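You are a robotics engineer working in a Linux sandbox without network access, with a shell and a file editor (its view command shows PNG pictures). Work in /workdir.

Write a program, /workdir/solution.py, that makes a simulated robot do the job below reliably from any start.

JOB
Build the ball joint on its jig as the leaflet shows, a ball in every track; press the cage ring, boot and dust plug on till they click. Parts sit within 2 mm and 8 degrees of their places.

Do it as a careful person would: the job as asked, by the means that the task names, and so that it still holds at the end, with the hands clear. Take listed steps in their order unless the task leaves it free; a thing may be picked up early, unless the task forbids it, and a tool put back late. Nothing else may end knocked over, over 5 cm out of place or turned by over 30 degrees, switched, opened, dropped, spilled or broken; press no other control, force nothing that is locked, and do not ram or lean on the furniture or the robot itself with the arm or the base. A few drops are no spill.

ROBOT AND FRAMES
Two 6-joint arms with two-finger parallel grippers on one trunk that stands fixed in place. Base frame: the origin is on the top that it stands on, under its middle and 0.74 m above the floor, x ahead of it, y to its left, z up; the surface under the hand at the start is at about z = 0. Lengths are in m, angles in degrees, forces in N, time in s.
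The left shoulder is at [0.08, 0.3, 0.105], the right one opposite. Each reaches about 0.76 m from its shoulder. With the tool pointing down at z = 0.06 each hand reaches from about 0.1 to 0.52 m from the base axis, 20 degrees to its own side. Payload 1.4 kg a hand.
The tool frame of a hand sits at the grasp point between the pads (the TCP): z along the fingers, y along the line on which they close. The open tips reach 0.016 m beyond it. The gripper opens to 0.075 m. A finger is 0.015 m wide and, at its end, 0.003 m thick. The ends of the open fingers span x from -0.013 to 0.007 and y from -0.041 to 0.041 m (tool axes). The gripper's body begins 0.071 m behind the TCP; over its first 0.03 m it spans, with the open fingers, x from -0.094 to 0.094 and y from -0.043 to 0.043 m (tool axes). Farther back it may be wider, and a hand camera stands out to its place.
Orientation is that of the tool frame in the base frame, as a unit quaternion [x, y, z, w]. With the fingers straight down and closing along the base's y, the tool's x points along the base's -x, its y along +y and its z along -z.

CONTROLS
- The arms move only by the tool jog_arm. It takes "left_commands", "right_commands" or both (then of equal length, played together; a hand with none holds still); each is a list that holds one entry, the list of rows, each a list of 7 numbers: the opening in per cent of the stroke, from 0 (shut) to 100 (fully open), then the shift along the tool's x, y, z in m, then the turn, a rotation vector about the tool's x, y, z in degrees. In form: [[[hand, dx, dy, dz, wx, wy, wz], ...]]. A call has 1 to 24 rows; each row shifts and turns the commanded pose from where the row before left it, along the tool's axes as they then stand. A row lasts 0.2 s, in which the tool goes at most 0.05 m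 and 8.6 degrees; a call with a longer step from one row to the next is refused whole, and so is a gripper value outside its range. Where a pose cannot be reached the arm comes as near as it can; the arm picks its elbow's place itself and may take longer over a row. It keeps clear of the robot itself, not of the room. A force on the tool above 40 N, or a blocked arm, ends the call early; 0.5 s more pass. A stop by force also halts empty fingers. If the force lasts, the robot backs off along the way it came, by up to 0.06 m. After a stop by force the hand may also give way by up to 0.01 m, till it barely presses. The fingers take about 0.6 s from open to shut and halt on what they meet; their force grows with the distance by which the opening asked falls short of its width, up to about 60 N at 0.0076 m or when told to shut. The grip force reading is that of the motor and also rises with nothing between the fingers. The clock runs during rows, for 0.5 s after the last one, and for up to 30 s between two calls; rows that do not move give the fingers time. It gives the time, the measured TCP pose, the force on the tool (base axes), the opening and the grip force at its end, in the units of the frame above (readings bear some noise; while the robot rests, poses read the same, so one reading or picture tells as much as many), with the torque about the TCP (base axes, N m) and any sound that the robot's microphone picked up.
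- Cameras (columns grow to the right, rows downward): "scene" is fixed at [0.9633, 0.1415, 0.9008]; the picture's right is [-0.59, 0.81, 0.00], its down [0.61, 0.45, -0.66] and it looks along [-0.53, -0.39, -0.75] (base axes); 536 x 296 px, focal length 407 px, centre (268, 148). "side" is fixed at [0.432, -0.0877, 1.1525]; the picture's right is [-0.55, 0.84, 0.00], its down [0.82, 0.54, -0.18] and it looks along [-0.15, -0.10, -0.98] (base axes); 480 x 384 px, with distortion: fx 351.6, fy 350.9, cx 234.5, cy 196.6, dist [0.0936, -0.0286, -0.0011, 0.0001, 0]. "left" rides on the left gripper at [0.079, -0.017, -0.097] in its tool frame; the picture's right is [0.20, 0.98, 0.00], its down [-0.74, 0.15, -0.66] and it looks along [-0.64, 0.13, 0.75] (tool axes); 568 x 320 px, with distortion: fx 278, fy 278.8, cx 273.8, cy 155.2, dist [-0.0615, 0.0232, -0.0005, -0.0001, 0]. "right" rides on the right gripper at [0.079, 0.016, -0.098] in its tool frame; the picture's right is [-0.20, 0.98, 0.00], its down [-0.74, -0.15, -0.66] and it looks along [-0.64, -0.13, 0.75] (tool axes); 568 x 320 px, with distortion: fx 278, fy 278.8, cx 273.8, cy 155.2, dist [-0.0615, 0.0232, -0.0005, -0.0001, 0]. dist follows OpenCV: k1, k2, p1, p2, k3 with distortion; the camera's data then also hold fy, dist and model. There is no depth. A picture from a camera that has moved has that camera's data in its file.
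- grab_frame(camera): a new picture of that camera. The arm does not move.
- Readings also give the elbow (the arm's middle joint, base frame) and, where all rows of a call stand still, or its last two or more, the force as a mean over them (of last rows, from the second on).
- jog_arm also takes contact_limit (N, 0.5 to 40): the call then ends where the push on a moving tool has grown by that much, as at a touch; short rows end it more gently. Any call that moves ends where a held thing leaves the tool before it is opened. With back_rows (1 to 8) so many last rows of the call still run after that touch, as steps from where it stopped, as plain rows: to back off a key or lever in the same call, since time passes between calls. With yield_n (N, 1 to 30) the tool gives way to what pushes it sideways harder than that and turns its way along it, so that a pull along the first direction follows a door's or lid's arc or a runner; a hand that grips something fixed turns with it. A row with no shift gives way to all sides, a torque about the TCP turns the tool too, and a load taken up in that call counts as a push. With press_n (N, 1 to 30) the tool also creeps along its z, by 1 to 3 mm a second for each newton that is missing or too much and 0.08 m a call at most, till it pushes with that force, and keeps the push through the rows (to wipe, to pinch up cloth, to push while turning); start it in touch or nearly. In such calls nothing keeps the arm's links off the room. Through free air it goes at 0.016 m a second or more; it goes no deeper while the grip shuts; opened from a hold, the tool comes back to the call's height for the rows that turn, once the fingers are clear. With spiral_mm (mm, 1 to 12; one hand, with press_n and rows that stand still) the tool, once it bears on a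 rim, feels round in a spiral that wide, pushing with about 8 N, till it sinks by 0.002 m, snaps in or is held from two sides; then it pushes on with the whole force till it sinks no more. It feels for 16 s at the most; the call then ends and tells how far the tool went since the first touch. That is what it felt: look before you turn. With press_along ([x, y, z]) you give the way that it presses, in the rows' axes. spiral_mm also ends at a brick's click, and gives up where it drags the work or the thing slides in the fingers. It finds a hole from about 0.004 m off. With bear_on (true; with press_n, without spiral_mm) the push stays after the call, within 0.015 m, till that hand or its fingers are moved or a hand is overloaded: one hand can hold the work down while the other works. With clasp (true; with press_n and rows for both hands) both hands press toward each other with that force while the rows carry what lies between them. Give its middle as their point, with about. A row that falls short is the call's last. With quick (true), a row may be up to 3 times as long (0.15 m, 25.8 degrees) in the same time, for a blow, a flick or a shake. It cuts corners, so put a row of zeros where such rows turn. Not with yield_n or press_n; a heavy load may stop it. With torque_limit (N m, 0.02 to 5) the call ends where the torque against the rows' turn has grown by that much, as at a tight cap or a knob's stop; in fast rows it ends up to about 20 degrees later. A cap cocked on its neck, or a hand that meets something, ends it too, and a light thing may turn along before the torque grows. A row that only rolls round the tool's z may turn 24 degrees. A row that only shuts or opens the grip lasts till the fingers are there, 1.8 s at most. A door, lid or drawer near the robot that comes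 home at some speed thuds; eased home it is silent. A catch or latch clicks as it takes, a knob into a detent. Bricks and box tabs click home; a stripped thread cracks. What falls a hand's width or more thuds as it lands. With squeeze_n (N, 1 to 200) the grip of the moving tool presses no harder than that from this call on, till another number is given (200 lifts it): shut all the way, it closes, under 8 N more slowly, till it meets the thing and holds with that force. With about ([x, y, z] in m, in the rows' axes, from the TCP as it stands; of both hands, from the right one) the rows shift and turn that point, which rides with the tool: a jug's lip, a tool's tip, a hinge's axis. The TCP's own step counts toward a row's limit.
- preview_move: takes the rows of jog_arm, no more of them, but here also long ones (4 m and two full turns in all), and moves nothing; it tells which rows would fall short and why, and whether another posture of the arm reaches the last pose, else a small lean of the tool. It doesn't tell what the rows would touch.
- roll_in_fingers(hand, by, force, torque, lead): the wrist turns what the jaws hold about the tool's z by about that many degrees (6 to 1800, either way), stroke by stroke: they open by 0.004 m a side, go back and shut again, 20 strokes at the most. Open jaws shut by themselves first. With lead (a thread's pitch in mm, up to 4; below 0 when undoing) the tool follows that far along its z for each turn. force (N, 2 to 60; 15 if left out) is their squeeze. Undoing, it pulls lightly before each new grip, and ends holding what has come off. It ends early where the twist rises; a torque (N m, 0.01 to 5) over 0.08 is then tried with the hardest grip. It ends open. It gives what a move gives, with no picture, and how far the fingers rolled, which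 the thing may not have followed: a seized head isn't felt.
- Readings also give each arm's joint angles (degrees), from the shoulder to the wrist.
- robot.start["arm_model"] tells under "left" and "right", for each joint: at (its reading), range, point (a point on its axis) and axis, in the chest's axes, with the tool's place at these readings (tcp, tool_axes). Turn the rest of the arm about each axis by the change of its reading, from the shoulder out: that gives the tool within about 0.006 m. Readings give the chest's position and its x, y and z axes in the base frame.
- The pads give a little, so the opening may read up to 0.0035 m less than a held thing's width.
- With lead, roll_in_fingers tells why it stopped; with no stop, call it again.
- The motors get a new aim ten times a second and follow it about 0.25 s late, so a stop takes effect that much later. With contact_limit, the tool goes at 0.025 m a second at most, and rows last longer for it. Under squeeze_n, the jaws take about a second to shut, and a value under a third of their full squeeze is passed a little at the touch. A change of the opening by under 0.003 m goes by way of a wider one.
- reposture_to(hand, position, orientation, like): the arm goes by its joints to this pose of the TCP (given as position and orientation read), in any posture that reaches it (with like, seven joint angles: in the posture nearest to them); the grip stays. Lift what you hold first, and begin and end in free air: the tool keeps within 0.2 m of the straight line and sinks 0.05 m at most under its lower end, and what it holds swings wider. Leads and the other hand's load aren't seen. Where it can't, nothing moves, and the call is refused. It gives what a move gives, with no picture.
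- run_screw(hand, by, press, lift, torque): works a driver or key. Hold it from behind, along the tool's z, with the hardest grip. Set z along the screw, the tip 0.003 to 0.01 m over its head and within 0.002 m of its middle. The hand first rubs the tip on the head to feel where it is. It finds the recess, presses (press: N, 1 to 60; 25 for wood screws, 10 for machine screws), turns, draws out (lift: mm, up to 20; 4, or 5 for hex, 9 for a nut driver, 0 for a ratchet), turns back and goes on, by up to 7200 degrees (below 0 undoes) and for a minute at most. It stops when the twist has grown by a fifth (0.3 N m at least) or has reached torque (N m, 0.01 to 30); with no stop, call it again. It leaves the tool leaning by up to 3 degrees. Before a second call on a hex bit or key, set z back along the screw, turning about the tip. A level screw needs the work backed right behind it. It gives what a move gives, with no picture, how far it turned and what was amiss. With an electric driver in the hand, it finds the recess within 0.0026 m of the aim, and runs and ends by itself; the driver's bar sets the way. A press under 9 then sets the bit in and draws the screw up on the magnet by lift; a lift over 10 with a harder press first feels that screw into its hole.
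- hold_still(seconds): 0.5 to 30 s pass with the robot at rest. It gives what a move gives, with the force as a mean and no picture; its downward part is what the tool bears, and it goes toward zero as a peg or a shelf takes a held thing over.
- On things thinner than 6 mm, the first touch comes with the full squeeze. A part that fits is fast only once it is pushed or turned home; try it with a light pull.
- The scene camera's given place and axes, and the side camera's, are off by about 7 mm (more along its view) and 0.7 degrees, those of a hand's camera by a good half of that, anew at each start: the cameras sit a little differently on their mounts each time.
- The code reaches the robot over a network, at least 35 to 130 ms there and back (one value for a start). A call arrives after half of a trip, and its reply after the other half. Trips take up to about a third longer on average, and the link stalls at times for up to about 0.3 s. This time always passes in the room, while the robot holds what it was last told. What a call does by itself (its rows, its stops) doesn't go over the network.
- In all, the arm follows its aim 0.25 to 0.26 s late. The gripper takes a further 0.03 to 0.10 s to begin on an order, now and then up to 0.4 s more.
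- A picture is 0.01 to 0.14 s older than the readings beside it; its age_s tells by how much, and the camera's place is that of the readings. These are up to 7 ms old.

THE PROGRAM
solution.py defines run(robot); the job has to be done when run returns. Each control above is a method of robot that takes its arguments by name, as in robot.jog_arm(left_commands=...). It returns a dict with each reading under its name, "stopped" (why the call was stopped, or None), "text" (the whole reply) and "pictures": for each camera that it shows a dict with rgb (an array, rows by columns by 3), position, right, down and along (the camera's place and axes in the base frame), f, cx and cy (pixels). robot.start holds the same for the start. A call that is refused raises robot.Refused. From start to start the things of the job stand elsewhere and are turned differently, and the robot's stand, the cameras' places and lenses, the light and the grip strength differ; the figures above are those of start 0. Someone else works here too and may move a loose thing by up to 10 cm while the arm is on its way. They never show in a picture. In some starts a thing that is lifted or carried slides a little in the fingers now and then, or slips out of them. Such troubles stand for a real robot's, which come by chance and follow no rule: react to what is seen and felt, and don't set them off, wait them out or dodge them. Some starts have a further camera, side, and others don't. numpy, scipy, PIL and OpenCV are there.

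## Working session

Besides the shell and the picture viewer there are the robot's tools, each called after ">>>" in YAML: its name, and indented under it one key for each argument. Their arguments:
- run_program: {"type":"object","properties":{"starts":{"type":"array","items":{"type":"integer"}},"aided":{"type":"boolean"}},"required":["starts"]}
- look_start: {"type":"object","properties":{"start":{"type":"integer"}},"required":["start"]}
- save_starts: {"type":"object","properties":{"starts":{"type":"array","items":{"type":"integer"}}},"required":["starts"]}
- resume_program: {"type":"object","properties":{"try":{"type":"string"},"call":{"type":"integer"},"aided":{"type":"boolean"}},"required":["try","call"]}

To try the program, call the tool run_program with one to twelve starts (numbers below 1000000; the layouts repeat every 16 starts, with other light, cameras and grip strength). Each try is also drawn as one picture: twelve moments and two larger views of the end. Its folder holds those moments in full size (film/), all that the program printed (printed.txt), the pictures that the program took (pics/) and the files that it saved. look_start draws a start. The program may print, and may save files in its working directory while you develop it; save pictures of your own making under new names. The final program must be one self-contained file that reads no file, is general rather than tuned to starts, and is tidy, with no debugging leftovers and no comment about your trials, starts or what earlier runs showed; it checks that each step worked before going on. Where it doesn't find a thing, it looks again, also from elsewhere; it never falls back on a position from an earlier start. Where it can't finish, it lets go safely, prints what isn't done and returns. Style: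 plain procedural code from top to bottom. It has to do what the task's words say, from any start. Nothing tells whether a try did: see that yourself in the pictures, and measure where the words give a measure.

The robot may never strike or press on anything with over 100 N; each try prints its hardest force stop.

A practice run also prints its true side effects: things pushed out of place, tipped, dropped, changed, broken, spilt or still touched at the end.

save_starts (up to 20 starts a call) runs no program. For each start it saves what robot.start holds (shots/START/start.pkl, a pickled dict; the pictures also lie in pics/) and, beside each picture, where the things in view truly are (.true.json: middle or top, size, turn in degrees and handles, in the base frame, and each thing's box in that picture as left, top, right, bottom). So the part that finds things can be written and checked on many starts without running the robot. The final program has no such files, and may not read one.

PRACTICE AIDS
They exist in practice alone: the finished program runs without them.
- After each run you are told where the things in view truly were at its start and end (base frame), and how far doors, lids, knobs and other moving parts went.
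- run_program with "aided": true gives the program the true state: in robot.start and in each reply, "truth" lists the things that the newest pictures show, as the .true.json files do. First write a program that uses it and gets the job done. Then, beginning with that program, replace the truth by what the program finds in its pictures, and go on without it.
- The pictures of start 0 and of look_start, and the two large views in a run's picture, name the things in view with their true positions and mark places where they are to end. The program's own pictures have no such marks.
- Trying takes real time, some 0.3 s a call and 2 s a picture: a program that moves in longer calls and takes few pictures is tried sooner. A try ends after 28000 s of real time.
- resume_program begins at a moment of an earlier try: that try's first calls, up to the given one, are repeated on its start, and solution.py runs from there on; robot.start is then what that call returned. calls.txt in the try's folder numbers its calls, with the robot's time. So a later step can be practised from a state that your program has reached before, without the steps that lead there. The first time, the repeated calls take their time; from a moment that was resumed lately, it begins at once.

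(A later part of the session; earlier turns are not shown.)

```bash
cd /workdir && wc -l src/*.py && ls
```

```text
   86 src/p1_head.py
   82 src/p2_kin.py
  161 src/p3_shapes.py
  248 src/p4_vision.py
  126 src/p5_calib.py
  123 src/p6_motion.py
  165 src/p7_plan.py
  195 src/p8_jig.py
   56 src/p9_survey.py
 1242 total
__pycache__
build.sh
dev.py
ex_lib.py
ex_vis.py
fit_arm.py
fit_fing.py
fit_fing0.py
fit_jig.py
fit_jig2.py
fit_parts.py
kin0.py
main.py
montage.py
pics
runs
shots
solution.py
src
start0
t_ball0.py
t_ball1.py
t_ball2.py
t_bare.py
t_blue.py
t_bundle0.py
t_bundle1.py
t_calib.py
t_chart.py
t_data.py
t_gauge.py
t_gauge2.py
t_layout.py
t_parts.py
t_parts2.py
t_rec.py
t_stiff.py
t_views.py
tmp
```

```bash
cd /workdir && cat src/p1_head.py src/p2_kin.py src/p3_shapes.py
```

```text
"""Build the ball joint on its jig: outer race, ball cage, inner race, six balls, cage ring, boot, dust plug.

The hand cameras find each part by fitting its known edges to a picture. The jig serves as the
target against which the arms' readings are corrected. Lengths are in m, angles in radians unless
a name says otherwise, and poses are 4 x 4 matrices.
"""
import cv2
import numpy as np
from scipy import ndimage
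from scipy.spatial.transform import Rotation

MM = 0.001
DEG = np.pi / 180
SIXTH = np.pi / 3
SIDE = {"left": 1.0, "right": -1.0}


class Trouble(Exception):
    """A step did not work out; the message says which."""


# ---------------------------------------------------------------- poses

def turn(axis, angle):
    """Pose, or stack of poses, turned about the x, y or z axis."""
    angle = np.asarray(angle, float)
    i, j = {"x": (1, 2), "y": (2, 0), "z": (0, 1)}[axis]
    pose = np.tile(np.eye(4), angle.shape + (1, 1))
    pose[..., i, i] = pose[..., j, j] = np.cos(angle)
    pose[..., j, i] = np.sin(angle)
    pose[..., i, j] = -np.sin(angle)
    return pose


def shift(x=0.0, y=0.0, z=0.0):
    pose = np.eye(4)
    pose[:3, 3] = x, y, z
    return pose


def step_to_pose(step):
    """Pose from a shift and a rotation vector."""
    pose = shift(*step[:3])
    pose[:3, :3] = Rotation.from_rotvec(step[3:]).as_matrix()
    return pose


def pose_to_step(pose):
    return np.r_[pose[:3, 3], Rotation.from_matrix(pose[:3, :3]).as_rotvec()]


def inverse(pose):
    return np.linalg.inv(pose)


def apply(pose, points):
    return np.asarray(points) @ pose[:3, :3].T + pose[:3, 3]


def wrap(angle, period=2 * np.pi):
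    return (angle + period / 2) % period - period / 2


def yaw_of(pose):
    return np.arctan2(pose[1, 0], pose[0, 0])


def tilt_of(pose):
    return np.arccos(np.clip(pose[2, 2], -1, 1))


def upright(pose, z=None):
    """The same place and heading without any tilt."""
    return shift(pose[0, 3], pose[1, 3], pose[2, 3] if z is None else z) @ turn("z", yaw_of(pose))


def pointing(heading, pitch=0.0):
    """Tool orientation: fingers down, camera facing the heading, the tips lifted forward by the pitch."""
    return turn("z", heading) @ turn("y", np.pi - pitch)


def spread(shift_mm, turn_deg):
    """Covariance of a pose from its standard deviations along and about the three axes."""
    return np.diag(np.r_[np.broadcast_to(shift_mm, 3) * MM, np.broadcast_to(turn_deg, 3) * DEG] ** 2)


# ---------------------------------------------------------------- the arms' geometry

UPPER_ARM, FOREARM, WRIST, TOOL = 0.264, (0.245, 0.06), 0.074, (0.044, 0.1662)
JOINT_RANGE = np.array([[-148, 173], [-88, 118], [2, 175], [-88, 88], [2, 178], [-118, 118]]) * DEG
STROKE = 0.075
TIP = 0.016


def shoulder(hand):
    return np.array([0.06, 0.3 * SIDE[hand], 0.105])


def link_poses(hand, joints):
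    """Poses of upper arm, forearm, wrist and tool for one set of joint angles or a stack of them."""
    side, q = SIDE[hand], np.moveaxis(np.asarray(joints), -1, 0)
    upper = shift(*shoulder(hand)) @ turn("z", -side * q[0]) @ shift(0.02) @ turn("y", q[1])
    fore = upper @ shift(z=UPPER_ARM) @ turn("y", q[2] - np.pi / 2)
    wrist = fore @ shift(FOREARM[0], 0, FOREARM[1]) @ turn("y", q[3] - np.pi / 2) @ shift(z=-WRIST)
    tool = wrist @ turn("x", side * (q[4] - np.pi / 2)) @ turn("z", side * q[5]) @ turn("y", np.pi)
    return upper, fore, wrist, tool @ shift(TOOL[0], 0, TOOL[1])


def tool_pose(hand, joints):
    return link_poses(hand, joints)[3]


def joints_for(hand, pose):
    """Joint angles for a tool pose or a stack of them; NaN where it is too far away."""
    side = SIDE[hand]
    wrist = (pose @ shift(-TOOL[0], 0, -TOOL[1]))[..., :3, 3] - shoulder(hand)
    heading = np.arctan2(wrist[..., 1], wrist[..., 0])
    local = turn("z", -heading) @ pose @ turn("y", np.pi)
    lean = np.arctan2(local[..., 0, 2], local[..., 2, 2])
    out = np.hypot(wrist[..., 0], wrist[..., 1]) - 0.02 + WRIST * np.sin(lean)
    up = wrist[..., 2] + WRIST * np.cos(lean)
    fore = np.hypot(*FOREARM)
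    cos = (out ** 2 + up ** 2 - UPPER_ARM ** 2 - fore ** 2) / (2 * UPPER_ARM * fore)
    bend = np.arccos(np.where(abs(cos) <= 1, cos, np.nan))
    lift = np.arctan2(out, up) - np.arctan2(fore * np.sin(bend), UPPER_ARM + fore * cos)
    elbow = bend + np.arctan2(FOREARM[1], FOREARM[0])
    sway = np.pi / 2 - side * np.arcsin(np.clip(local[..., 1, 2], -1, 1))
    roll = side * np.arctan2(local[..., 1, 0], local[..., 1, 1])
    return np.stack([-side * heading, lift, elbow, np.pi + lean - lift - elbow, sway, roll], -1)


def joint_room(joints):
    """Angle left to the nearest joint end, a nearly straight elbow counting as one; below 0 if out of reach."""
    room = np.minimum(joints - JOINT_RANGE[:, 0], JOINT_RANGE[:, 1] - joints).min(-1)
    return np.nan_to_num(np.minimum(room, joints[..., 2] - 24 * DEG), nan=-1.0)


def beads(start, end, count):
    """Spheres (x, y, z, radius in mm) in a row."""
    return np.linspace(start, end, count) * MM


def link_spheres(hand, opening):
    """Spheres that enclose upper arm, forearm, wrist and tool, each in its own frame."""
    tool = [beads((-44, 0, -170, 38), (-44, 0, -110, 38), 3), beads((20, 0, -135, 14), (60, 0, -112, 14), 3),
            beads((86, -17 * SIDE[hand], -106, 20), (86, -17 * SIDE[hand], -106, 20), 1)]
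    for side in (-1, 1):
        y = side * opening / MM / 2
        tool += [beads((-78, side * 28, -86, 20), (-10, side * 28, -86, 20), 3),
                 beads((3, y + side * 1.3, 13, 3), (2, y + side * 3.7, -10, 4), 4),
                 beads((-4.5, y + side * 1.3, 13, 3), (-22, y + side * 3.7, -10, 4), 4),
                 beads((-1, y + side * 7, -24, 8), (-6, y + side * 13, -54, 14), 3),
                 beads((-30, y + side * 7, -24, 8), (-78, y + side * 10, -70, 16), 4)]
    return [beads((0, 0, 60, 40), (0, 0, 264, 42), 6),
            np.vstack([beads((10, 0, 25, 42), (50, 0, 60, 42), 2), beads((95, 0, 60, 36), (245, 0, 60, 40), 5)]),
            beads((45, 0, 45, 34), (65, 0, 0, 38), 2), np.vstack(tool)]


def arm_spheres(hand, joints, opening, load=None):
    """Middles (postures, spheres, 3) and radii of the spheres of an arm and its load, and each one's link."""
    local = link_spheres(hand, opening)
    if load is not None:
        local[3] = np.vstack([local[3], load])
    poses = link_poses(hand, np.atleast_2d(joints))
    middles = [(pose[:, :3, :3] @ part[:, :3].T + pose[:, :3, 3:]).transpose(0, 2, 1) for pose, part in zip(poses, local)]
    return np.concatenate(middles, 1), np.vstack(local)[:, 3], np.repeat(range(4), [len(part) for part in local])


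# ---------------------------------------------------------------- the shapes of jig and parts (mm)
#
# Each shape stands on z = 0. Lobes, bolt holes, cage fingers and hexagon corners lie on its x axis,
# ball tracks 30 degrees from it; the jig's label is on its -x side. A shape has
#   edges   rows of a point and the edge's direction there
#   walls   cones (r0, z0, r1, z1) whose outline depends on the view
#   solid   tells which points lie inside it
#   hull    upright cylinders (x, y, radius, top) that enclose it
#   period  the turn after which it looks the same, 0 if it is round

def circle(radius, z, x=0.0, y=0.0, start=0.0, end=2 * np.pi):
    count = max(4, int(radius * (end - start) / 2.5), int((end - start) * 1.3))
    a = start + (np.arange(count) + 0.5) * (end - start) / count
    return np.c_[x + radius * np.cos(a), y + radius * np.sin(a), np.full(count, z), -np.sin(a), np.cos(a), 0 * a]


def line(start, end):
    start, span = np.array(start, float), np.subtract(end, start)
    count = max(2, int(np.linalg.norm(span) / 2.5))
    along = (np.arange(count)[:, None] + 0.5) / count
    return np.c_[start + along * span, np.tile(span / np.linalg.norm(span), (count, 1))]


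def rectangle(x0, x1, y, z):
    corners = [(x0, -y, z), (x1, -y, z), (x1, y, z), (x0, y, z)]
    return np.vstack([line(corners[i - 1], corners[i]) for i in range(4)])


def sixfold(*edges):
    edges = np.vstack(edges)
    return np.vstack([np.c_[apply(t, edges[:, :3]), apply(t, edges[:, 3:])] for t in turn("z", np.arange(6) * SIXTH)])


def hexagon(corner, z):
    return sixfold(line((corner, 0, z), (corner / 2, corner * np.sin(SIXTH), z)))


def tracked_wall(radius, pitch, track, top, outward):
    """Edges of a cylinder wall into which six ball tracks are cut."""
    land = SIXTH / 2 - np.arccos((radius ** 2 + pitch ** 2 - track ** 2) / (2 * radius * pitch))
    mouth = np.arccos((radius ** 2 - pitch ** 2 - track ** 2) / (2 * track * pitch))
    start, end = (-mouth, mouth) if outward else (mouth, 2 * np.pi - mouth)
    x, y = radius * np.cos(land), radius * np.sin(land)
    edges = [line((x, side * y, 0), (x, side * y, top)) for side in (-1, 1)]
    for z in (0, top):
        edges += [circle(radius, z, 0, 0, -land, land),
                  circle(track, z, pitch * np.cos(SIXTH / 2), pitch / 2, SIXTH / 2 + start, SIXTH / 2 + end)]
    return sixfold(*edges)


def folded(x, y):
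    """Radius of points, and their x and y once turned and mirrored into the first 30 degrees."""
    radius, angle = np.hypot(x, y), abs(wrap(np.arctan2(y, x), SIXTH))
    return radius, radius * np.cos(angle), radius * np.sin(angle)


def off_track(u, v, pitch):
    return np.hypot(u - pitch * np.cos(SIXTH / 2), v - pitch / 2)


def revolved(profile, bore=-1.0):
    """Solid of revolution from its outside (radius, height), bottom to top."""
    radii, heights = np.array(profile, float).T

    def solid(x, y, z):
        radius = np.hypot(x, y)
        return (radius > bore + 0.3) & (radius < np.interp(z, heights, radii, left=0, right=0) - 0.3)
    return solid


def jig_solid(x, y, z):
    radius, u, v = folded(x, y)
    post = (u + v * np.tan(SIXTH / 2) < np.interp(z, [43, 49], [9.0, 5.3])) & (z < 48.8)
    discs = radius < np.interp(z, [19.1, 19.2, 23, 24.8], [41.0, 28.2, 28.2, 26.5], right=0)
    return post | discs | (abs(x) < 55.5) & (abs(y) < 61.7) & (z < 9.3)


def outer_solid(x, y, z):
    radius, u, v = folded(x, y)
    return (z > 0) & (z < 25.5) & (radius > 29.4) & (radius < 39.7) & (off_track(u, v, 27.7) > 8.1)


def inner_solid(x, y, z):
    radius, u, v = folded(x, y)
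    return (z > 0) & ((radius < 15.1) & (z < 32.7) | (z < 19.4) & (radius < 22.5) & (off_track(u, v, 28.3) > 8.3))


def cage_solid(x, y, z):
    radius, _, v = folded(x, y)
    width = np.interp(radius, [23.9, 28.1], [3.7, 5.8]) * np.interp(z, [14.3, 18.3], [1, 0.2], right=0)
    return (z > 0) & (radius > 24.1) & (radius < 27.9) & ((z < 2.5) | (v < width))


def cage_finger():
    edges = [circle(28.1, 2.7, 0, 0, 0.215, SIXTH - 0.215), circle(23.9, 2.7, 0, 0, 0.164, SIXTH - 0.164)]
    for side in (-1, 1):
        for x, y, tip in ((27.45, 6.0, 28.0), (23.6, 3.9, 24.8)):
            edges += [line((x, side * y, 2.7), (x, side * y, 14.3)), line((x, side * y, 14.3), (tip, side, 18.5))]
    return np.vstack(edges)


def shape(edges, walls, solid, hull, period=0.0):
    hull = np.array(hull, float) * MM
    return {"edges": np.vstack(edges), "walls": walls, "solid": solid, "hull": hull, "period": period,
            "radius": (np.hypot(hull[:, 0], hull[:, 1]) + hull[:, 2]).max(), "height": hull[:, 3].max()}


SCREWS = [(x, y) for x in (-45.4, 45.4) for y in (-51.5, 51.5)]
BOOT_OUTSIDE = [(43, 0), (43, 7), (32, 8), (32, 22), (25, 29), (28, 33), (20.5, 39), (23.5, 43), (15.5, 49), (15.5, 69)]
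SHAPES = {
    "jig": shape([rectangle(-55.8, 55.8, 62, 9.5), rectangle(-55.8, 55.8, 62, 0), circle(41.3, 19.4), circle(41.3, 10),
                  circle(28.5, 19.4), hexagon(5.6, 49.1), hexagon(9.3, 25),
                  sixfold(line((9.3, 0, 25), (9.3, 0, 43)), line((9.3, 0, 43), (5.6, 0, 49.1)))]
                 + [circle(4.4, 11.8, x, y) for x, y in SCREWS], [], jig_solid,
                 [(0, 0, 60, 10), (0, 0, 41.5, 25), (0, 0, 9.3, 49)] + [(x, y, 9, 12.5) for x, y in SCREWS], np.pi),
    "outer race": shape([circle(40, 25.6), circle(40, 0), tracked_wall(29.2, 27.7, 7.9, 26, True),
                         sixfold(circle(1.9, 26, 34.5))], [(40, 0, 40, 26)], outer_solid, [(0, 0, 40, 26)], SIXTH),
    "ball cage": shape([circle(28.1, 0), circle(23.9, 0), sixfold(cage_finger())], [], cage_solid,
                       [(0, 0, 28.1, 18.5)], SIXTH),
    "inner race": shape([circle(15.4, 32.9), circle(15.4, 19.6), hexagon(9.6, 34), tracked_wall(22.7, 28.3, 8.1, 19.6, False)],
                        [(15.4, 19.6, 15.4, 33)], inner_solid, [(0, 0, 22.7, 19.6), (0, 0, 15.4, 34)], SIXTH),
    "ball": shape([np.zeros((0, 6))], [], lambda x, y, z: x ** 2 + y ** 2 + (z - 7.5) ** 2 < 7.3 ** 2, [(0, 0, 7.5, 15)]),
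    "cage ring": shape([circle(27.9, 0.6), circle(27.9, 11.2), circle(24.1, 11.2), circle(24.1, 0.6)], [(27.9, 1, 27.9, 11)],
                       revolved([(27.9, 0.6), (27.9, 11)], 24.1), [(0, 0, 27.9, 12)]),
    "boot": shape([circle(43, 0), circle(43, 7), circle(32, 16), circle(32, 22), circle(28, 33), circle(23.5, 43),
                   circle(15.5, 69), circle(11, 69)], [(15.5, 49, 15.5, 69)], revolved(BOOT_OUTSIDE),
                  [(0, 0, 43.5, 8), (0, 0, 32.5, 25), (0, 0, 28, 36), (0, 0, 23.5, 46), (0, 0, 15.5, 69.5)]),
    "dust plug": shape([circle(15, 10.5), circle(15, 12.8), circle(7.5, 13), circle(7.5, 28.6)], [(7.5, 13, 7.5, 28.6)],
                       revolved([(10, 0), (10, 10.5), (15, 10.6), (15, 12.5), (7.5, 12.6), (7.5, 28.4)]),
                       [(0, 0, 15, 13), (0, 0, 7.5, 29)]),
}


def outline(kind, eye):
    """Edges (m) of a shape as they appear from an eye given in the shape's frame."""
    eye = eye / MM
    edges = [SHAPES[kind]["edges"]]
    facing = np.arctan2(eye[1], eye[0])
    for r0, z0, r1, z1 in SHAPES[kind]["walls"]:
        ratio = (r0 + (r1 - r0) * (eye[2] - z0) / (z1 - z0)) / np.hypot(eye[0], eye[1])
        for a in facing + np.array([-1, 1]) * np.arccos(np.clip(ratio, -1, 1)):
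            edges.append(line((r0 * np.cos(a), r0 * np.sin(a), z0), (r1 * np.cos(a), r1 * np.sin(a), z1)))
    if kind == "ball":
        rim = circle(15, 0) * [0.5, 0.5, 1, 1, 1, 1]
        toward = turn("z", facing) @ turn("y", np.arctan2(np.hypot(eye[0], eye[1]), eye[2] - 7.5))
        edges.append(np.c_[apply(toward, rim[:, :3]) + [0, 0, 7.5], apply(toward, rim[:, 3:])])
    return np.vstack(edges) * [MM, MM, MM, 1, 1, 1]


def finger_edges(hand, opening):
    """Outline (m) of the two open fingers as the hand's camera sees it, in the tool frame."""
    edges = []
    for side in (-1, 1):
        def at(x, out, z):
            return x, side * (opening / MM / 2 + out), z
        edges += [line(at(5.93, 2.62, 15.82), at(5.93, 7.43, -10.83)), line(at(5.93, 7.43, -10.83), at(5.93, 19.64, -40)),
                  line(at(5.93, 0, 15.82), at(5.93, 2.62, 15.82)), line(at(5.93, 0, 15.82), at(-7.28, 0, 15.82)),
                  line(at(-7.28, -0.08, 15.82), at(-49, 2.03, -33))]
    return np.vstack(edges) * [MM, MM, MM, 1, 1, 1]
```

```bash
cd /workdir && cat src/p4_vision.py src/p5_calib.py
```

```text
# ---------------------------------------------------------------- fitting shapes to pictures
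#
# A view holds a picture, its lens and the camera's pose; a hand camera's view also holds the tool's
# pose and opening. A thing is a dict with a kind and a pose in the base frame.

def make_view(picture, camera=None):
    if camera is None:
        camera = shift(*picture["position"])
        camera[:3, :3] = Rotation.from_matrix(np.array([picture["right"], picture["down"], picture["along"]]).T).as_matrix()
    rgb = np.ascontiguousarray(picture["rgb"][..., :3])
    tones = np.sqrt(cv2.GaussianBlur(rgb.astype(np.float32), (0, 0), 0.6) + 8) * 16
    gx, gy = cv2.Sobel(tones, -1, 1, 0) / 8, cv2.Sobel(tones, -1, 0, 1) / 8
    energy = (gx * gx + gy * gy).sum(2)
    grain = np.dstack([(gx * gx - gy * gy).sum(2), 2 * (gx * gy).sum(2)]) / (energy + 16)[..., None]
    lens = np.array([[picture["f"], 0, picture["cx"]], [0, picture.get("fy", picture["f"]), picture["cy"]], [0, 0, 1]], float)
    return {"rgb": rgb, "tones": tones, "energy": energy, "grain": grain, "camera": camera, "lens": lens,
            "distortion": np.array(picture.get("dist", np.zeros(5)), float), "fingers": np.zeros(rgb.shape[:2], bool)}


def project(view, points):
    """Pixels of points in the base frame; far outside the picture for those behind or beside the camera."""
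    local = (np.asarray(points) - view["camera"][:3, 3]) @ view["camera"][:3, :3]
    depth = np.maximum(local[..., 2], 1e-3)
    x, y = np.clip(local[..., 0] / depth, -3, 3), np.clip(local[..., 1] / depth, -3, 3)
    k1, k2, p1, p2, k3 = view["distortion"]
    r2 = np.minimum(x * x + y * y, 1.8)
    gain = 1 + r2 * (k1 + r2 * (k2 + r2 * k3))
    u = x * gain + 2 * p1 * x * y + p2 * (r2 + 2 * x * x)
    v = y * gain + p1 * (r2 + 2 * y * y) + 2 * p2 * x * y
    return np.stack([u, v], -1) * view["lens"][[0, 1], [0, 1]] + view["lens"][:2, 2]


def rays(view, pixels):
    flat = cv2.undistortPoints(np.asarray(pixels, float).reshape(-1, 1, 2), view["lens"], view["distortion"])[:, 0]
    along = np.c_[flat, np.ones(len(flat))] @ view["camera"][:3, :3].T
    return along / np.linalg.norm(along, axis=1, keepdims=True)


def on_level(view, pixels, z):
    """Where the pixels' rays meet the height z."""
    along, eye = rays(view, pixels), view["camera"][:3, 3]
    return eye + along * ((z - eye[2]) / np.minimum(along[:, 2], -1e-3))[:, None]


def sample(image, pixels, smooth=cv2.INTER_LINEAR):
    """Values of an image at pixels given as a table or a grid; 0 outside."""
    grid = np.asarray(pixels, np.float32)
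    if grid.ndim == 2:
        return sample(image, grid[:, None], smooth)[:, 0] if len(grid) else np.zeros((0,) + image.shape[2:])
    return cv2.remap(image, grid[..., 0], grid[..., 1], smooth)


def in_picture(view, pixels, border=3):
    return ((pixels >= border) & (pixels <= np.array(view["rgb"].shape[1::-1]) - 1 - border)).all(-1)


def behind_fingers(points, eye, opening, grow=1.2):
    """Which points, given like the eye in the tool frame, the gripper hides."""
    eye, span = eye / MM, (points - eye) / MM
    first = np.clip((14 - eye[0]) / np.minimum(span[:, 0], -1e-6), 0, 1)
    last = np.clip((16 + grow - eye[2]) / np.maximum(span[:, 2], 1e-6), first, 1)
    along = first[:, None] + (last - first)[:, None] * np.linspace(0, 1, 40)
    x, y, z = (eye[i] + along * span[:, i:i + 1] for i in range(3))
    out = abs(y) - opening / MM / 2
    finger = (out > -grow) & (out < np.interp(z, [-53, -10.8, 15.8], [25.5, 7.4, 2.6]) + grow) & (z < 15.9 + grow)
    finger &= (x < 6 + grow) & (x > -7.3 - 0.86 * (15.8 - z) - 1.5 * grow)
    return (finger | (z < -56) & (x < 14.1) & (abs(y) < 78)).any(1)


def finger_mask(view):
    height, width = view["rgb"].shape[:2]
    pixels = np.dstack(np.meshgrid(np.arange(1, width + 2, 3.0), np.arange(1, height + 2, 3.0)))
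    to_tool, eye = inverse(view["tool"]), view["camera"][:3, 3]
    covered = behind_fingers(apply(to_tool, eye + rays(view, pixels)), apply(to_tool, eye), view["opening"])
    return np.kron(covered.reshape(pixels.shape[:2]), np.ones((3, 3), bool))[:height, :width]


def behind_thing(points, eye, thing):
    """Which points a thing hides from the eye."""
    form, to_thing = SHAPES[thing["kind"]], inverse(thing["pose"])
    start = apply(to_thing, points)
    along = apply(to_thing, eye) - start
    along /= np.linalg.norm(along, axis=1, keepdims=True)
    to_middle = [0, 0, form["height"] / 2] - start
    nearest = (to_middle * along).sum(1)
    chord = form["radius"] ** 2 + form["height"] ** 2 / 4 - (to_middle ** 2).sum(1) + nearest ** 2
    half = np.sqrt(np.maximum(chord, 0))
    near = (chord > 0) & (nearest + half > 0)
    first = np.maximum(nearest - half, 1.5 * MM)[near, None]
    steps = first + ((nearest + half)[near, None] - first) * np.linspace(0, 1, 44) ** 1.4
    x, y, z = ((start[near, i:i + 1] + steps * along[near, i:i + 1]) / MM for i in range(3))
    hidden = np.zeros(len(points), bool)
    hidden[near] = form["solid"](x, y, z).any(1)
    return hidden


def in_sight(view, points, things):
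    """Which points lie in the picture and are hidden neither by the gripper nor by the things."""
    eye = view["camera"][:3, 3]
    seen = in_picture(view, project(view, points))
    if "tool" in view:
        to_tool = inverse(view["tool"])
        seen[seen] = ~behind_fingers(apply(to_tool, points[seen]), apply(to_tool, eye), view["opening"])
    for thing in things:
        seen[seen] = ~behind_thing(points[seen], eye, thing)
    return seen


def seen_edges(view, thing, others=(), fixed=()):
    """Visible edges of a thing and of those fixed to it, in the thing's frame."""
    eye, to_thing, found = view["camera"][:3, 3], inverse(thing["pose"]), []
    for member in [thing, *fixed]:
        edges = outline(member["kind"], apply(inverse(member["pose"]), eye))
        edges = edges[in_sight(view, apply(member["pose"], edges[:, :3]), [thing, *fixed, *others])]
        relative = to_thing @ member["pose"]
        found.append(np.c_[apply(relative, edges[:, :3]), edges[:, 3:] @ relative[:3, :3].T])
    return np.vstack(found)


def edge_pixels(view, pose, edges):
    """Pixels of edge points and the edges' normals there."""
    pixels = project(view, apply(pose, edges[:, :3]))
    along = project(view, apply(pose, edges[:, :3] + 1e-4 * edges[:, 3:])) - pixels
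    return pixels, along[:, ::-1] * [-1, 1] / (np.linalg.norm(along, axis=1, keepdims=True) + 1e-12)


def doubled(normals):
    return np.c_[normals[:, 0] ** 2 - normals[:, 1] ** 2, 2 * normals[:, 0] * normals[:, 1]].astype(np.float32)


def agreement(view, pose, edges):
    """How well the picture's edges follow the given ones: 1 at best, about 0 by chance."""
    pixels, normals = edge_pixels(view, pose, edges)
    return float((sample(view["grain"], pixels) * doubled(normals)).sum() / (len(edges) + 4))


def agreement_map(view, pose, edges, reach, grain=None):
    """The agreement for every shift in the picture by up to reach pixels."""
    pixels, normals = edge_pixels(view, pose, edges)
    low = np.floor(pixels.min(0)).astype(int) - 3
    size = np.ceil(pixels.max(0)).astype(int) + 4 - low
    stencil = np.zeros((size[1], size[0], 2), np.float32)
    cells = np.round(pixels).astype(int) - low
    np.add.at(stencil, (cells[:, 1], cells[:, 0]), doubled(normals))
    window = cv2.warpAffine(view["grain"] if grain is None else grain, np.c_[np.eye(2), reach - low].astype(float),
                            tuple(int(v) for v in size + 2 * reach), flags=cv2.INTER_NEAREST)
    return cv2.matchTemplate(window, cv2.GaussianBlur(stencil, (0, 0), 0.9), cv2.TM_CCORR) / (len(edges) + 4)


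def edge_offsets(view, pixels, normals, reach):
    """Distance along each normal to the nearest clear edge, and a weight for it."""
    steps = np.arange(-reach - 1, reach + 1.01, 0.5)
    across = pixels[:, None] + steps[None, :, None] * normals[:, None]
    sideways = (normals[:, ::-1] * [1, -1])[:, None]
    profile = sum(sample(view["tones"], across + k * sideways, cv2.INTER_CUBIC) for k in (-1, 0, 1)) / 3
    slope = np.linalg.norm(profile[:, 2:] - profile[:, :-2], axis=2)
    before, here, after, steps = slope[:, :-2], slope[:, 1:-1], slope[:, 2:], steps[2:-2]
    merit = np.where((here >= before) & (here > after), np.sqrt(here) * np.exp(-(steps / reach) ** 2), 0)
    best = np.arange(len(pixels)), merit.argmax(1)
    fine = 0.25 * (before[best] - after[best]) / np.minimum(before[best] - 2 * here[best] + after[best], -1e-6)
    found = (merit[best] > 0) & in_picture(view, pixels, reach + 2)
    return np.where(found, steps[best[1]] + fine, 0), found * here[best] ** 2 / (here[best] ** 2 + 36)


def pixel_slopes(view, pose, points):
    """Change of the points' pixels with a small step of the pose: (points, 2, 6)."""
    pixels = project(view, apply(pose, points))
    return np.stack([project(view, apply(pose @ step_to_pose(step), points)) - pixels for step in np.eye(6) * 1e-6], -1) * 1e6


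def refine(view, pose, edges, guess, covariance, reaches=(3, 2.5, 2, 1.5, 1.5)):
    """Pull the pose onto the picture's edges. Also gives what the picture alone says: information and pull."""
    stiffness = np.linalg.inv(covariance)
    for reach in reaches:
        pixels, normals = edge_pixels(view, pose, edges)
        offsets, weights = edge_offsets(view, pixels, normals, reach)
        slopes = (pixel_slopes(view, pose, edges[:, :3]) * normals[:, :, None]).sum(1)
        weights = weights / 0.3 ** 2 * min(1.0, 60 / max(weights.sum(), 1))
        away, step = pose_to_step(inverse(guess) @ pose), np.zeros(6)
        for _ in range(5):
            robust = weights / (1 + ((offsets - slopes @ step) / (reach / 3.5)) ** 2)
            information, pull = slopes.T @ (robust[:, None] * slopes), slopes.T @ (robust * offsets)
            step = np.linalg.solve(information + stiffness, pull - stiffness @ away)
        pose = pose @ step_to_pose(step)
    return pose, information, pull - information @ step


def locate(view, thing, covariance, others=(), fixed=(), variants=None):
    """Fit a thing near its pose, which is uncertain by the covariance (in the thing's own frame).

    The search also starts from each variant, a pose relative to the thing's. Gives the best fit with its
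    score, or None if too little of the thing is in sight.
    """
    guess, form = thing["pose"], SHAPES[thing["kind"]]
    middle = np.array([[0, 0, form["height"] / 2]])
    grain = view["grain"] * ~view["fingers"][..., None] if thing.get("place") != "hand" else view["grain"]

    def edges_at(pose):
        carried = [dict(member, pose=pose @ inverse(guess) @ member["pose"]) for member in fixed]
        return seen_edges(view, dict(thing, pose=pose), others, carried)

    starts = []
    for variant in [np.eye(4)] if variants is None else variants:
        pose = guess @ variant
        edges = edges_at(pose)
        if len(edges) < 12:
            continue
        slopes = pixel_slopes(view, guess, middle)[0]
        scatter = slopes @ covariance @ slopes.T + 0.5 * np.eye(2)
        reach = int(np.clip(3 * np.sqrt(np.linalg.eigvalsh(scatter)[1]), 2, 110))
        shifts = np.dstack(np.meshgrid(*[np.arange(-reach, reach + 1.0)] * 2))
        surprise = (shifts @ np.linalg.inv(scatter) * shifts).sum(2)
        merit = agreement_map(view, pose, edges, reach, grain) - 0.006 * surprise
        moved = shifts.reshape(-1, 2)[merit.argmax()]
        target, gain = project(view, apply(guess, middle))[0] + moved, covariance @ slopes.T @ np.linalg.inv(scatter)
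        step = gain @ moved
        for _ in range(3):
            step = step + gain @ (target - project(view, apply(guess @ step_to_pose(step), middle))[0])
        starts.append((merit.max(), guess @ step_to_pose(step) @ variant, guess @ variant))
    best = None
    for _, pose, origin in sorted(starts, key=lambda start: -start[0])[:3]:
        for reaches in ((4, 3, 3), (2.5, 2, 1.5, 1.5)):
            edges = edges_at(pose)
            if len(edges) < 12:
                break
            to_origin = adjoint(inverse(origin) @ guess)
            pose, information, pull = refine(view, pose, edges, origin, to_origin @ covariance @ to_origin.T, reaches)
        else:
            fit = {"pose": pose, "information": information, "pull": pull, "edges": edges, "points": len(edges),
                   "score": agreement(view, pose, edges)}
            if best is None or fit["score"] > best["score"]:
                best = fit
    return best


def adjoint(pose):
    """Matrix that carries a small step from a pose's own frame into its parent's."""
    matrix, (x, y, z) = np.kron(np.eye(2), pose[:3, :3]), pose[:3, 3]
    matrix[:3, 3:] = np.array([[0, -z, y], [z, 0, -x], [-y, x, 0]]) @ pose[:3, :3]
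    return matrix


def headings(kind, step=6 * DEG):
    """Variants that try every heading in which a shape looks different."""
    period = SHAPES[kind]["period"]
    return list(turn("z", np.arange(-period / 2, period / 2 - 1e-6, step))) if period else None


# ---------------------------------------------------------------- correcting the arms' readings
#
# One Kalman filter holds, for each arm, the error of each joint reading (a lasting offset, a passing
# one and the play) and the error of its camera's mount, and besides these the jig's place.

MOUNTS = {"left": (78.56, -16.32, -97.38, -34.35, -27.97, 74.69), "right": (78.65, 16.21, -98.46, -29.52, -36.22, 96.81)}
FIRST_ERROR = {"left": 0, "right": 24}
JIG_PLACE = slice(48, 51)
OFFSET_SPREAD = np.array([1.0, 1.0, 1.2, 2.5, 2.5, 3.5]) * DEG
PASSING_SPREAD = np.array([0.1, 0.1, 0.12, 0.2, 0.2, 0.2]) * DEG
PLAY = np.array([0.12, 0.03, 0.03, 0.1, 0.08, 0.05]) * DEG


def errors_of(hand, group):
    """Where an arm's offsets (0), passing offsets (1), play (2) or mount error (3) lie in the filter's state."""
    return slice(FIRST_ERROR[hand] + 6 * group, FIRST_ERROR[hand] + 6 * group + 6)


def start_filter(job):
    job["state"] = np.r_[np.tile(np.r_[np.zeros(12), PLAY, np.zeros(6)], 2), np.zeros(3)]
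    arm = np.r_[OFFSET_SPREAD, PASSING_SPREAD, np.full(6, 0.08 * DEG), np.full(3, 4 * MM), np.full(3, 0.25 * DEG)]
    job["covariance"] = np.diag(np.r_[arm, arm, 15 * MM, 15 * MM, 3 * DEG] ** 2)


def joint_errors(job, hand, state=None, slack=None):
    state = job["state"] if state is None else state
    slack = job[hand]["slack"] if slack is None else slack
    return state[errors_of(hand, 0)] + state[errors_of(hand, 1)] - state[errors_of(hand, 2)] * slack


def true_joints(job, hand, state=None):
    return job[hand]["joints"] + joint_errors(job, hand, state)


def true_tool(job, hand, state=None):
    return tool_pose(hand, true_joints(job, hand, state))


def mount(job, hand, state=None):
    """The camera's pose in the tool frame."""
    error = (job["state"] if state is None else state)[errors_of(hand, 3)]
    return step_to_pose(np.array(MOUNTS[hand]) * np.r_[[MM] * 3, [DEG] * 3] + np.r_[error[:3], 0, 0, 0]) @ step_to_pose(np.r_[0, 0, 0, error[3:]])


def jig_pose(job, state=None):
    x, y, heading = (job["state"] if state is None else state)[JIG_PLACE]
    return shift(x, y) @ turn("z", heading)


def let_drift(job, hand, travel):
    """The passing offsets are forgotten as the joints travel."""
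    kept = np.exp(-(travel + 0.3 * travel.max()) / (25 * DEG))
    scale = np.ones(len(job["state"]))
    scale[errors_of(hand, 1)] = kept
    job["state"] = job["state"] * scale
    job["covariance"] = job["covariance"] * np.outer(scale, scale)
    job["covariance"][errors_of(hand, 1), errors_of(hand, 1)] += np.diag((1 - kept ** 2) * PASSING_SPREAD ** 2)


def state_slopes(relative, state):
    """Change of a pose, given as a function of the filter's state, with that state."""
    back = inverse(relative(state))
    return np.array([pose_to_step(back @ relative(state + step)) for step in np.eye(len(state)) * 1e-6]).T * 1e6


def seen_by(job, hand, placed):
    """A thing's pose in the camera's frame as a function of the state; placed gives it in the base frame."""
    return lambda state: inverse(true_tool(job, hand, state) @ mount(job, hand, state)) @ placed(state)


def uncertainty(job, relative):
    slopes = state_slopes(relative, job["state"])
    return slopes @ job["covariance"] @ slopes.T


def learn(job, view, fit, relative, floor):
    """Take a fit into the filter; floor is the covariance of what no picture can tell better."""
    measured = inverse(view["camera"]) @ fit["pose"]
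    soften = np.linalg.inv(np.eye(6) + fit["information"] @ floor)
    information, pull = soften @ fit["information"], soften @ fit["pull"]
    before, state, stiffness = job["state"], job["state"], np.linalg.inv(job["covariance"])
    for _ in range(3):
        slopes = state_slopes(relative, state)
        miss = pose_to_step(inverse(measured) @ relative(state))
        total = stiffness + slopes.T @ information @ slopes
        state = state + np.linalg.solve(total, slopes.T @ (pull - information @ miss) - stiffness @ (state - before))
    job["state"], job["covariance"] = state, np.linalg.inv(total)
    place_view(job, view)


def place_view(job, view):
    """Give a hand camera's view, taken in the arm's present posture, its best known pose."""
    view["tool"] = true_tool(job, view["hand"])
    view["camera"] = view["tool"] @ mount(job, view["hand"])


def look(job, hand):
    """A new view from a hand's camera."""
    view = make_view(job["robot"].grab_frame(camera=hand)["pictures"][hand], np.eye(4))
    view.update(hand=hand, opening=job[hand]["opening"])
    place_view(job, view)
    view["fingers"] = finger_mask(view)
    return view


def learn_mount(job, hand):
    """Find where the camera truly sits from the open fingers in its picture."""
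    view = look(job, hand)
    tool, edges, best = view["tool"], finger_edges(hand, view["opening"]), (-1.0, None)
    for depth in np.arange(-12, 13, 3) * MM:
        pose = shift(*(view["camera"][:3, 2] * depth)) @ tool
        merit = agreement_map(view, pose, edges, 36)
        row, column = np.unravel_index(merit.argmax(), merit.shape)
        aside = view["camera"][:3, :2] @ [column - 36, row - 36] * (0.112 + depth) / view["lens"][0, 0]
        if merit.max() > best[0]:
            best = merit.max(), shift(*aside) @ pose

    def relative(state):
        return inverse(mount(job, hand, state))
    pose, information, pull = refine(view, best[1], edges, tool, uncertainty(job, relative), (5, 4, 3, 2, 1.5, 1.5))
    if agreement(view, pose, edges) < 0.5:
        return False
    learn(job, view, {"pose": pose, "information": information, "pull": pull}, relative, spread(0.15, 0.1))
    return True
```

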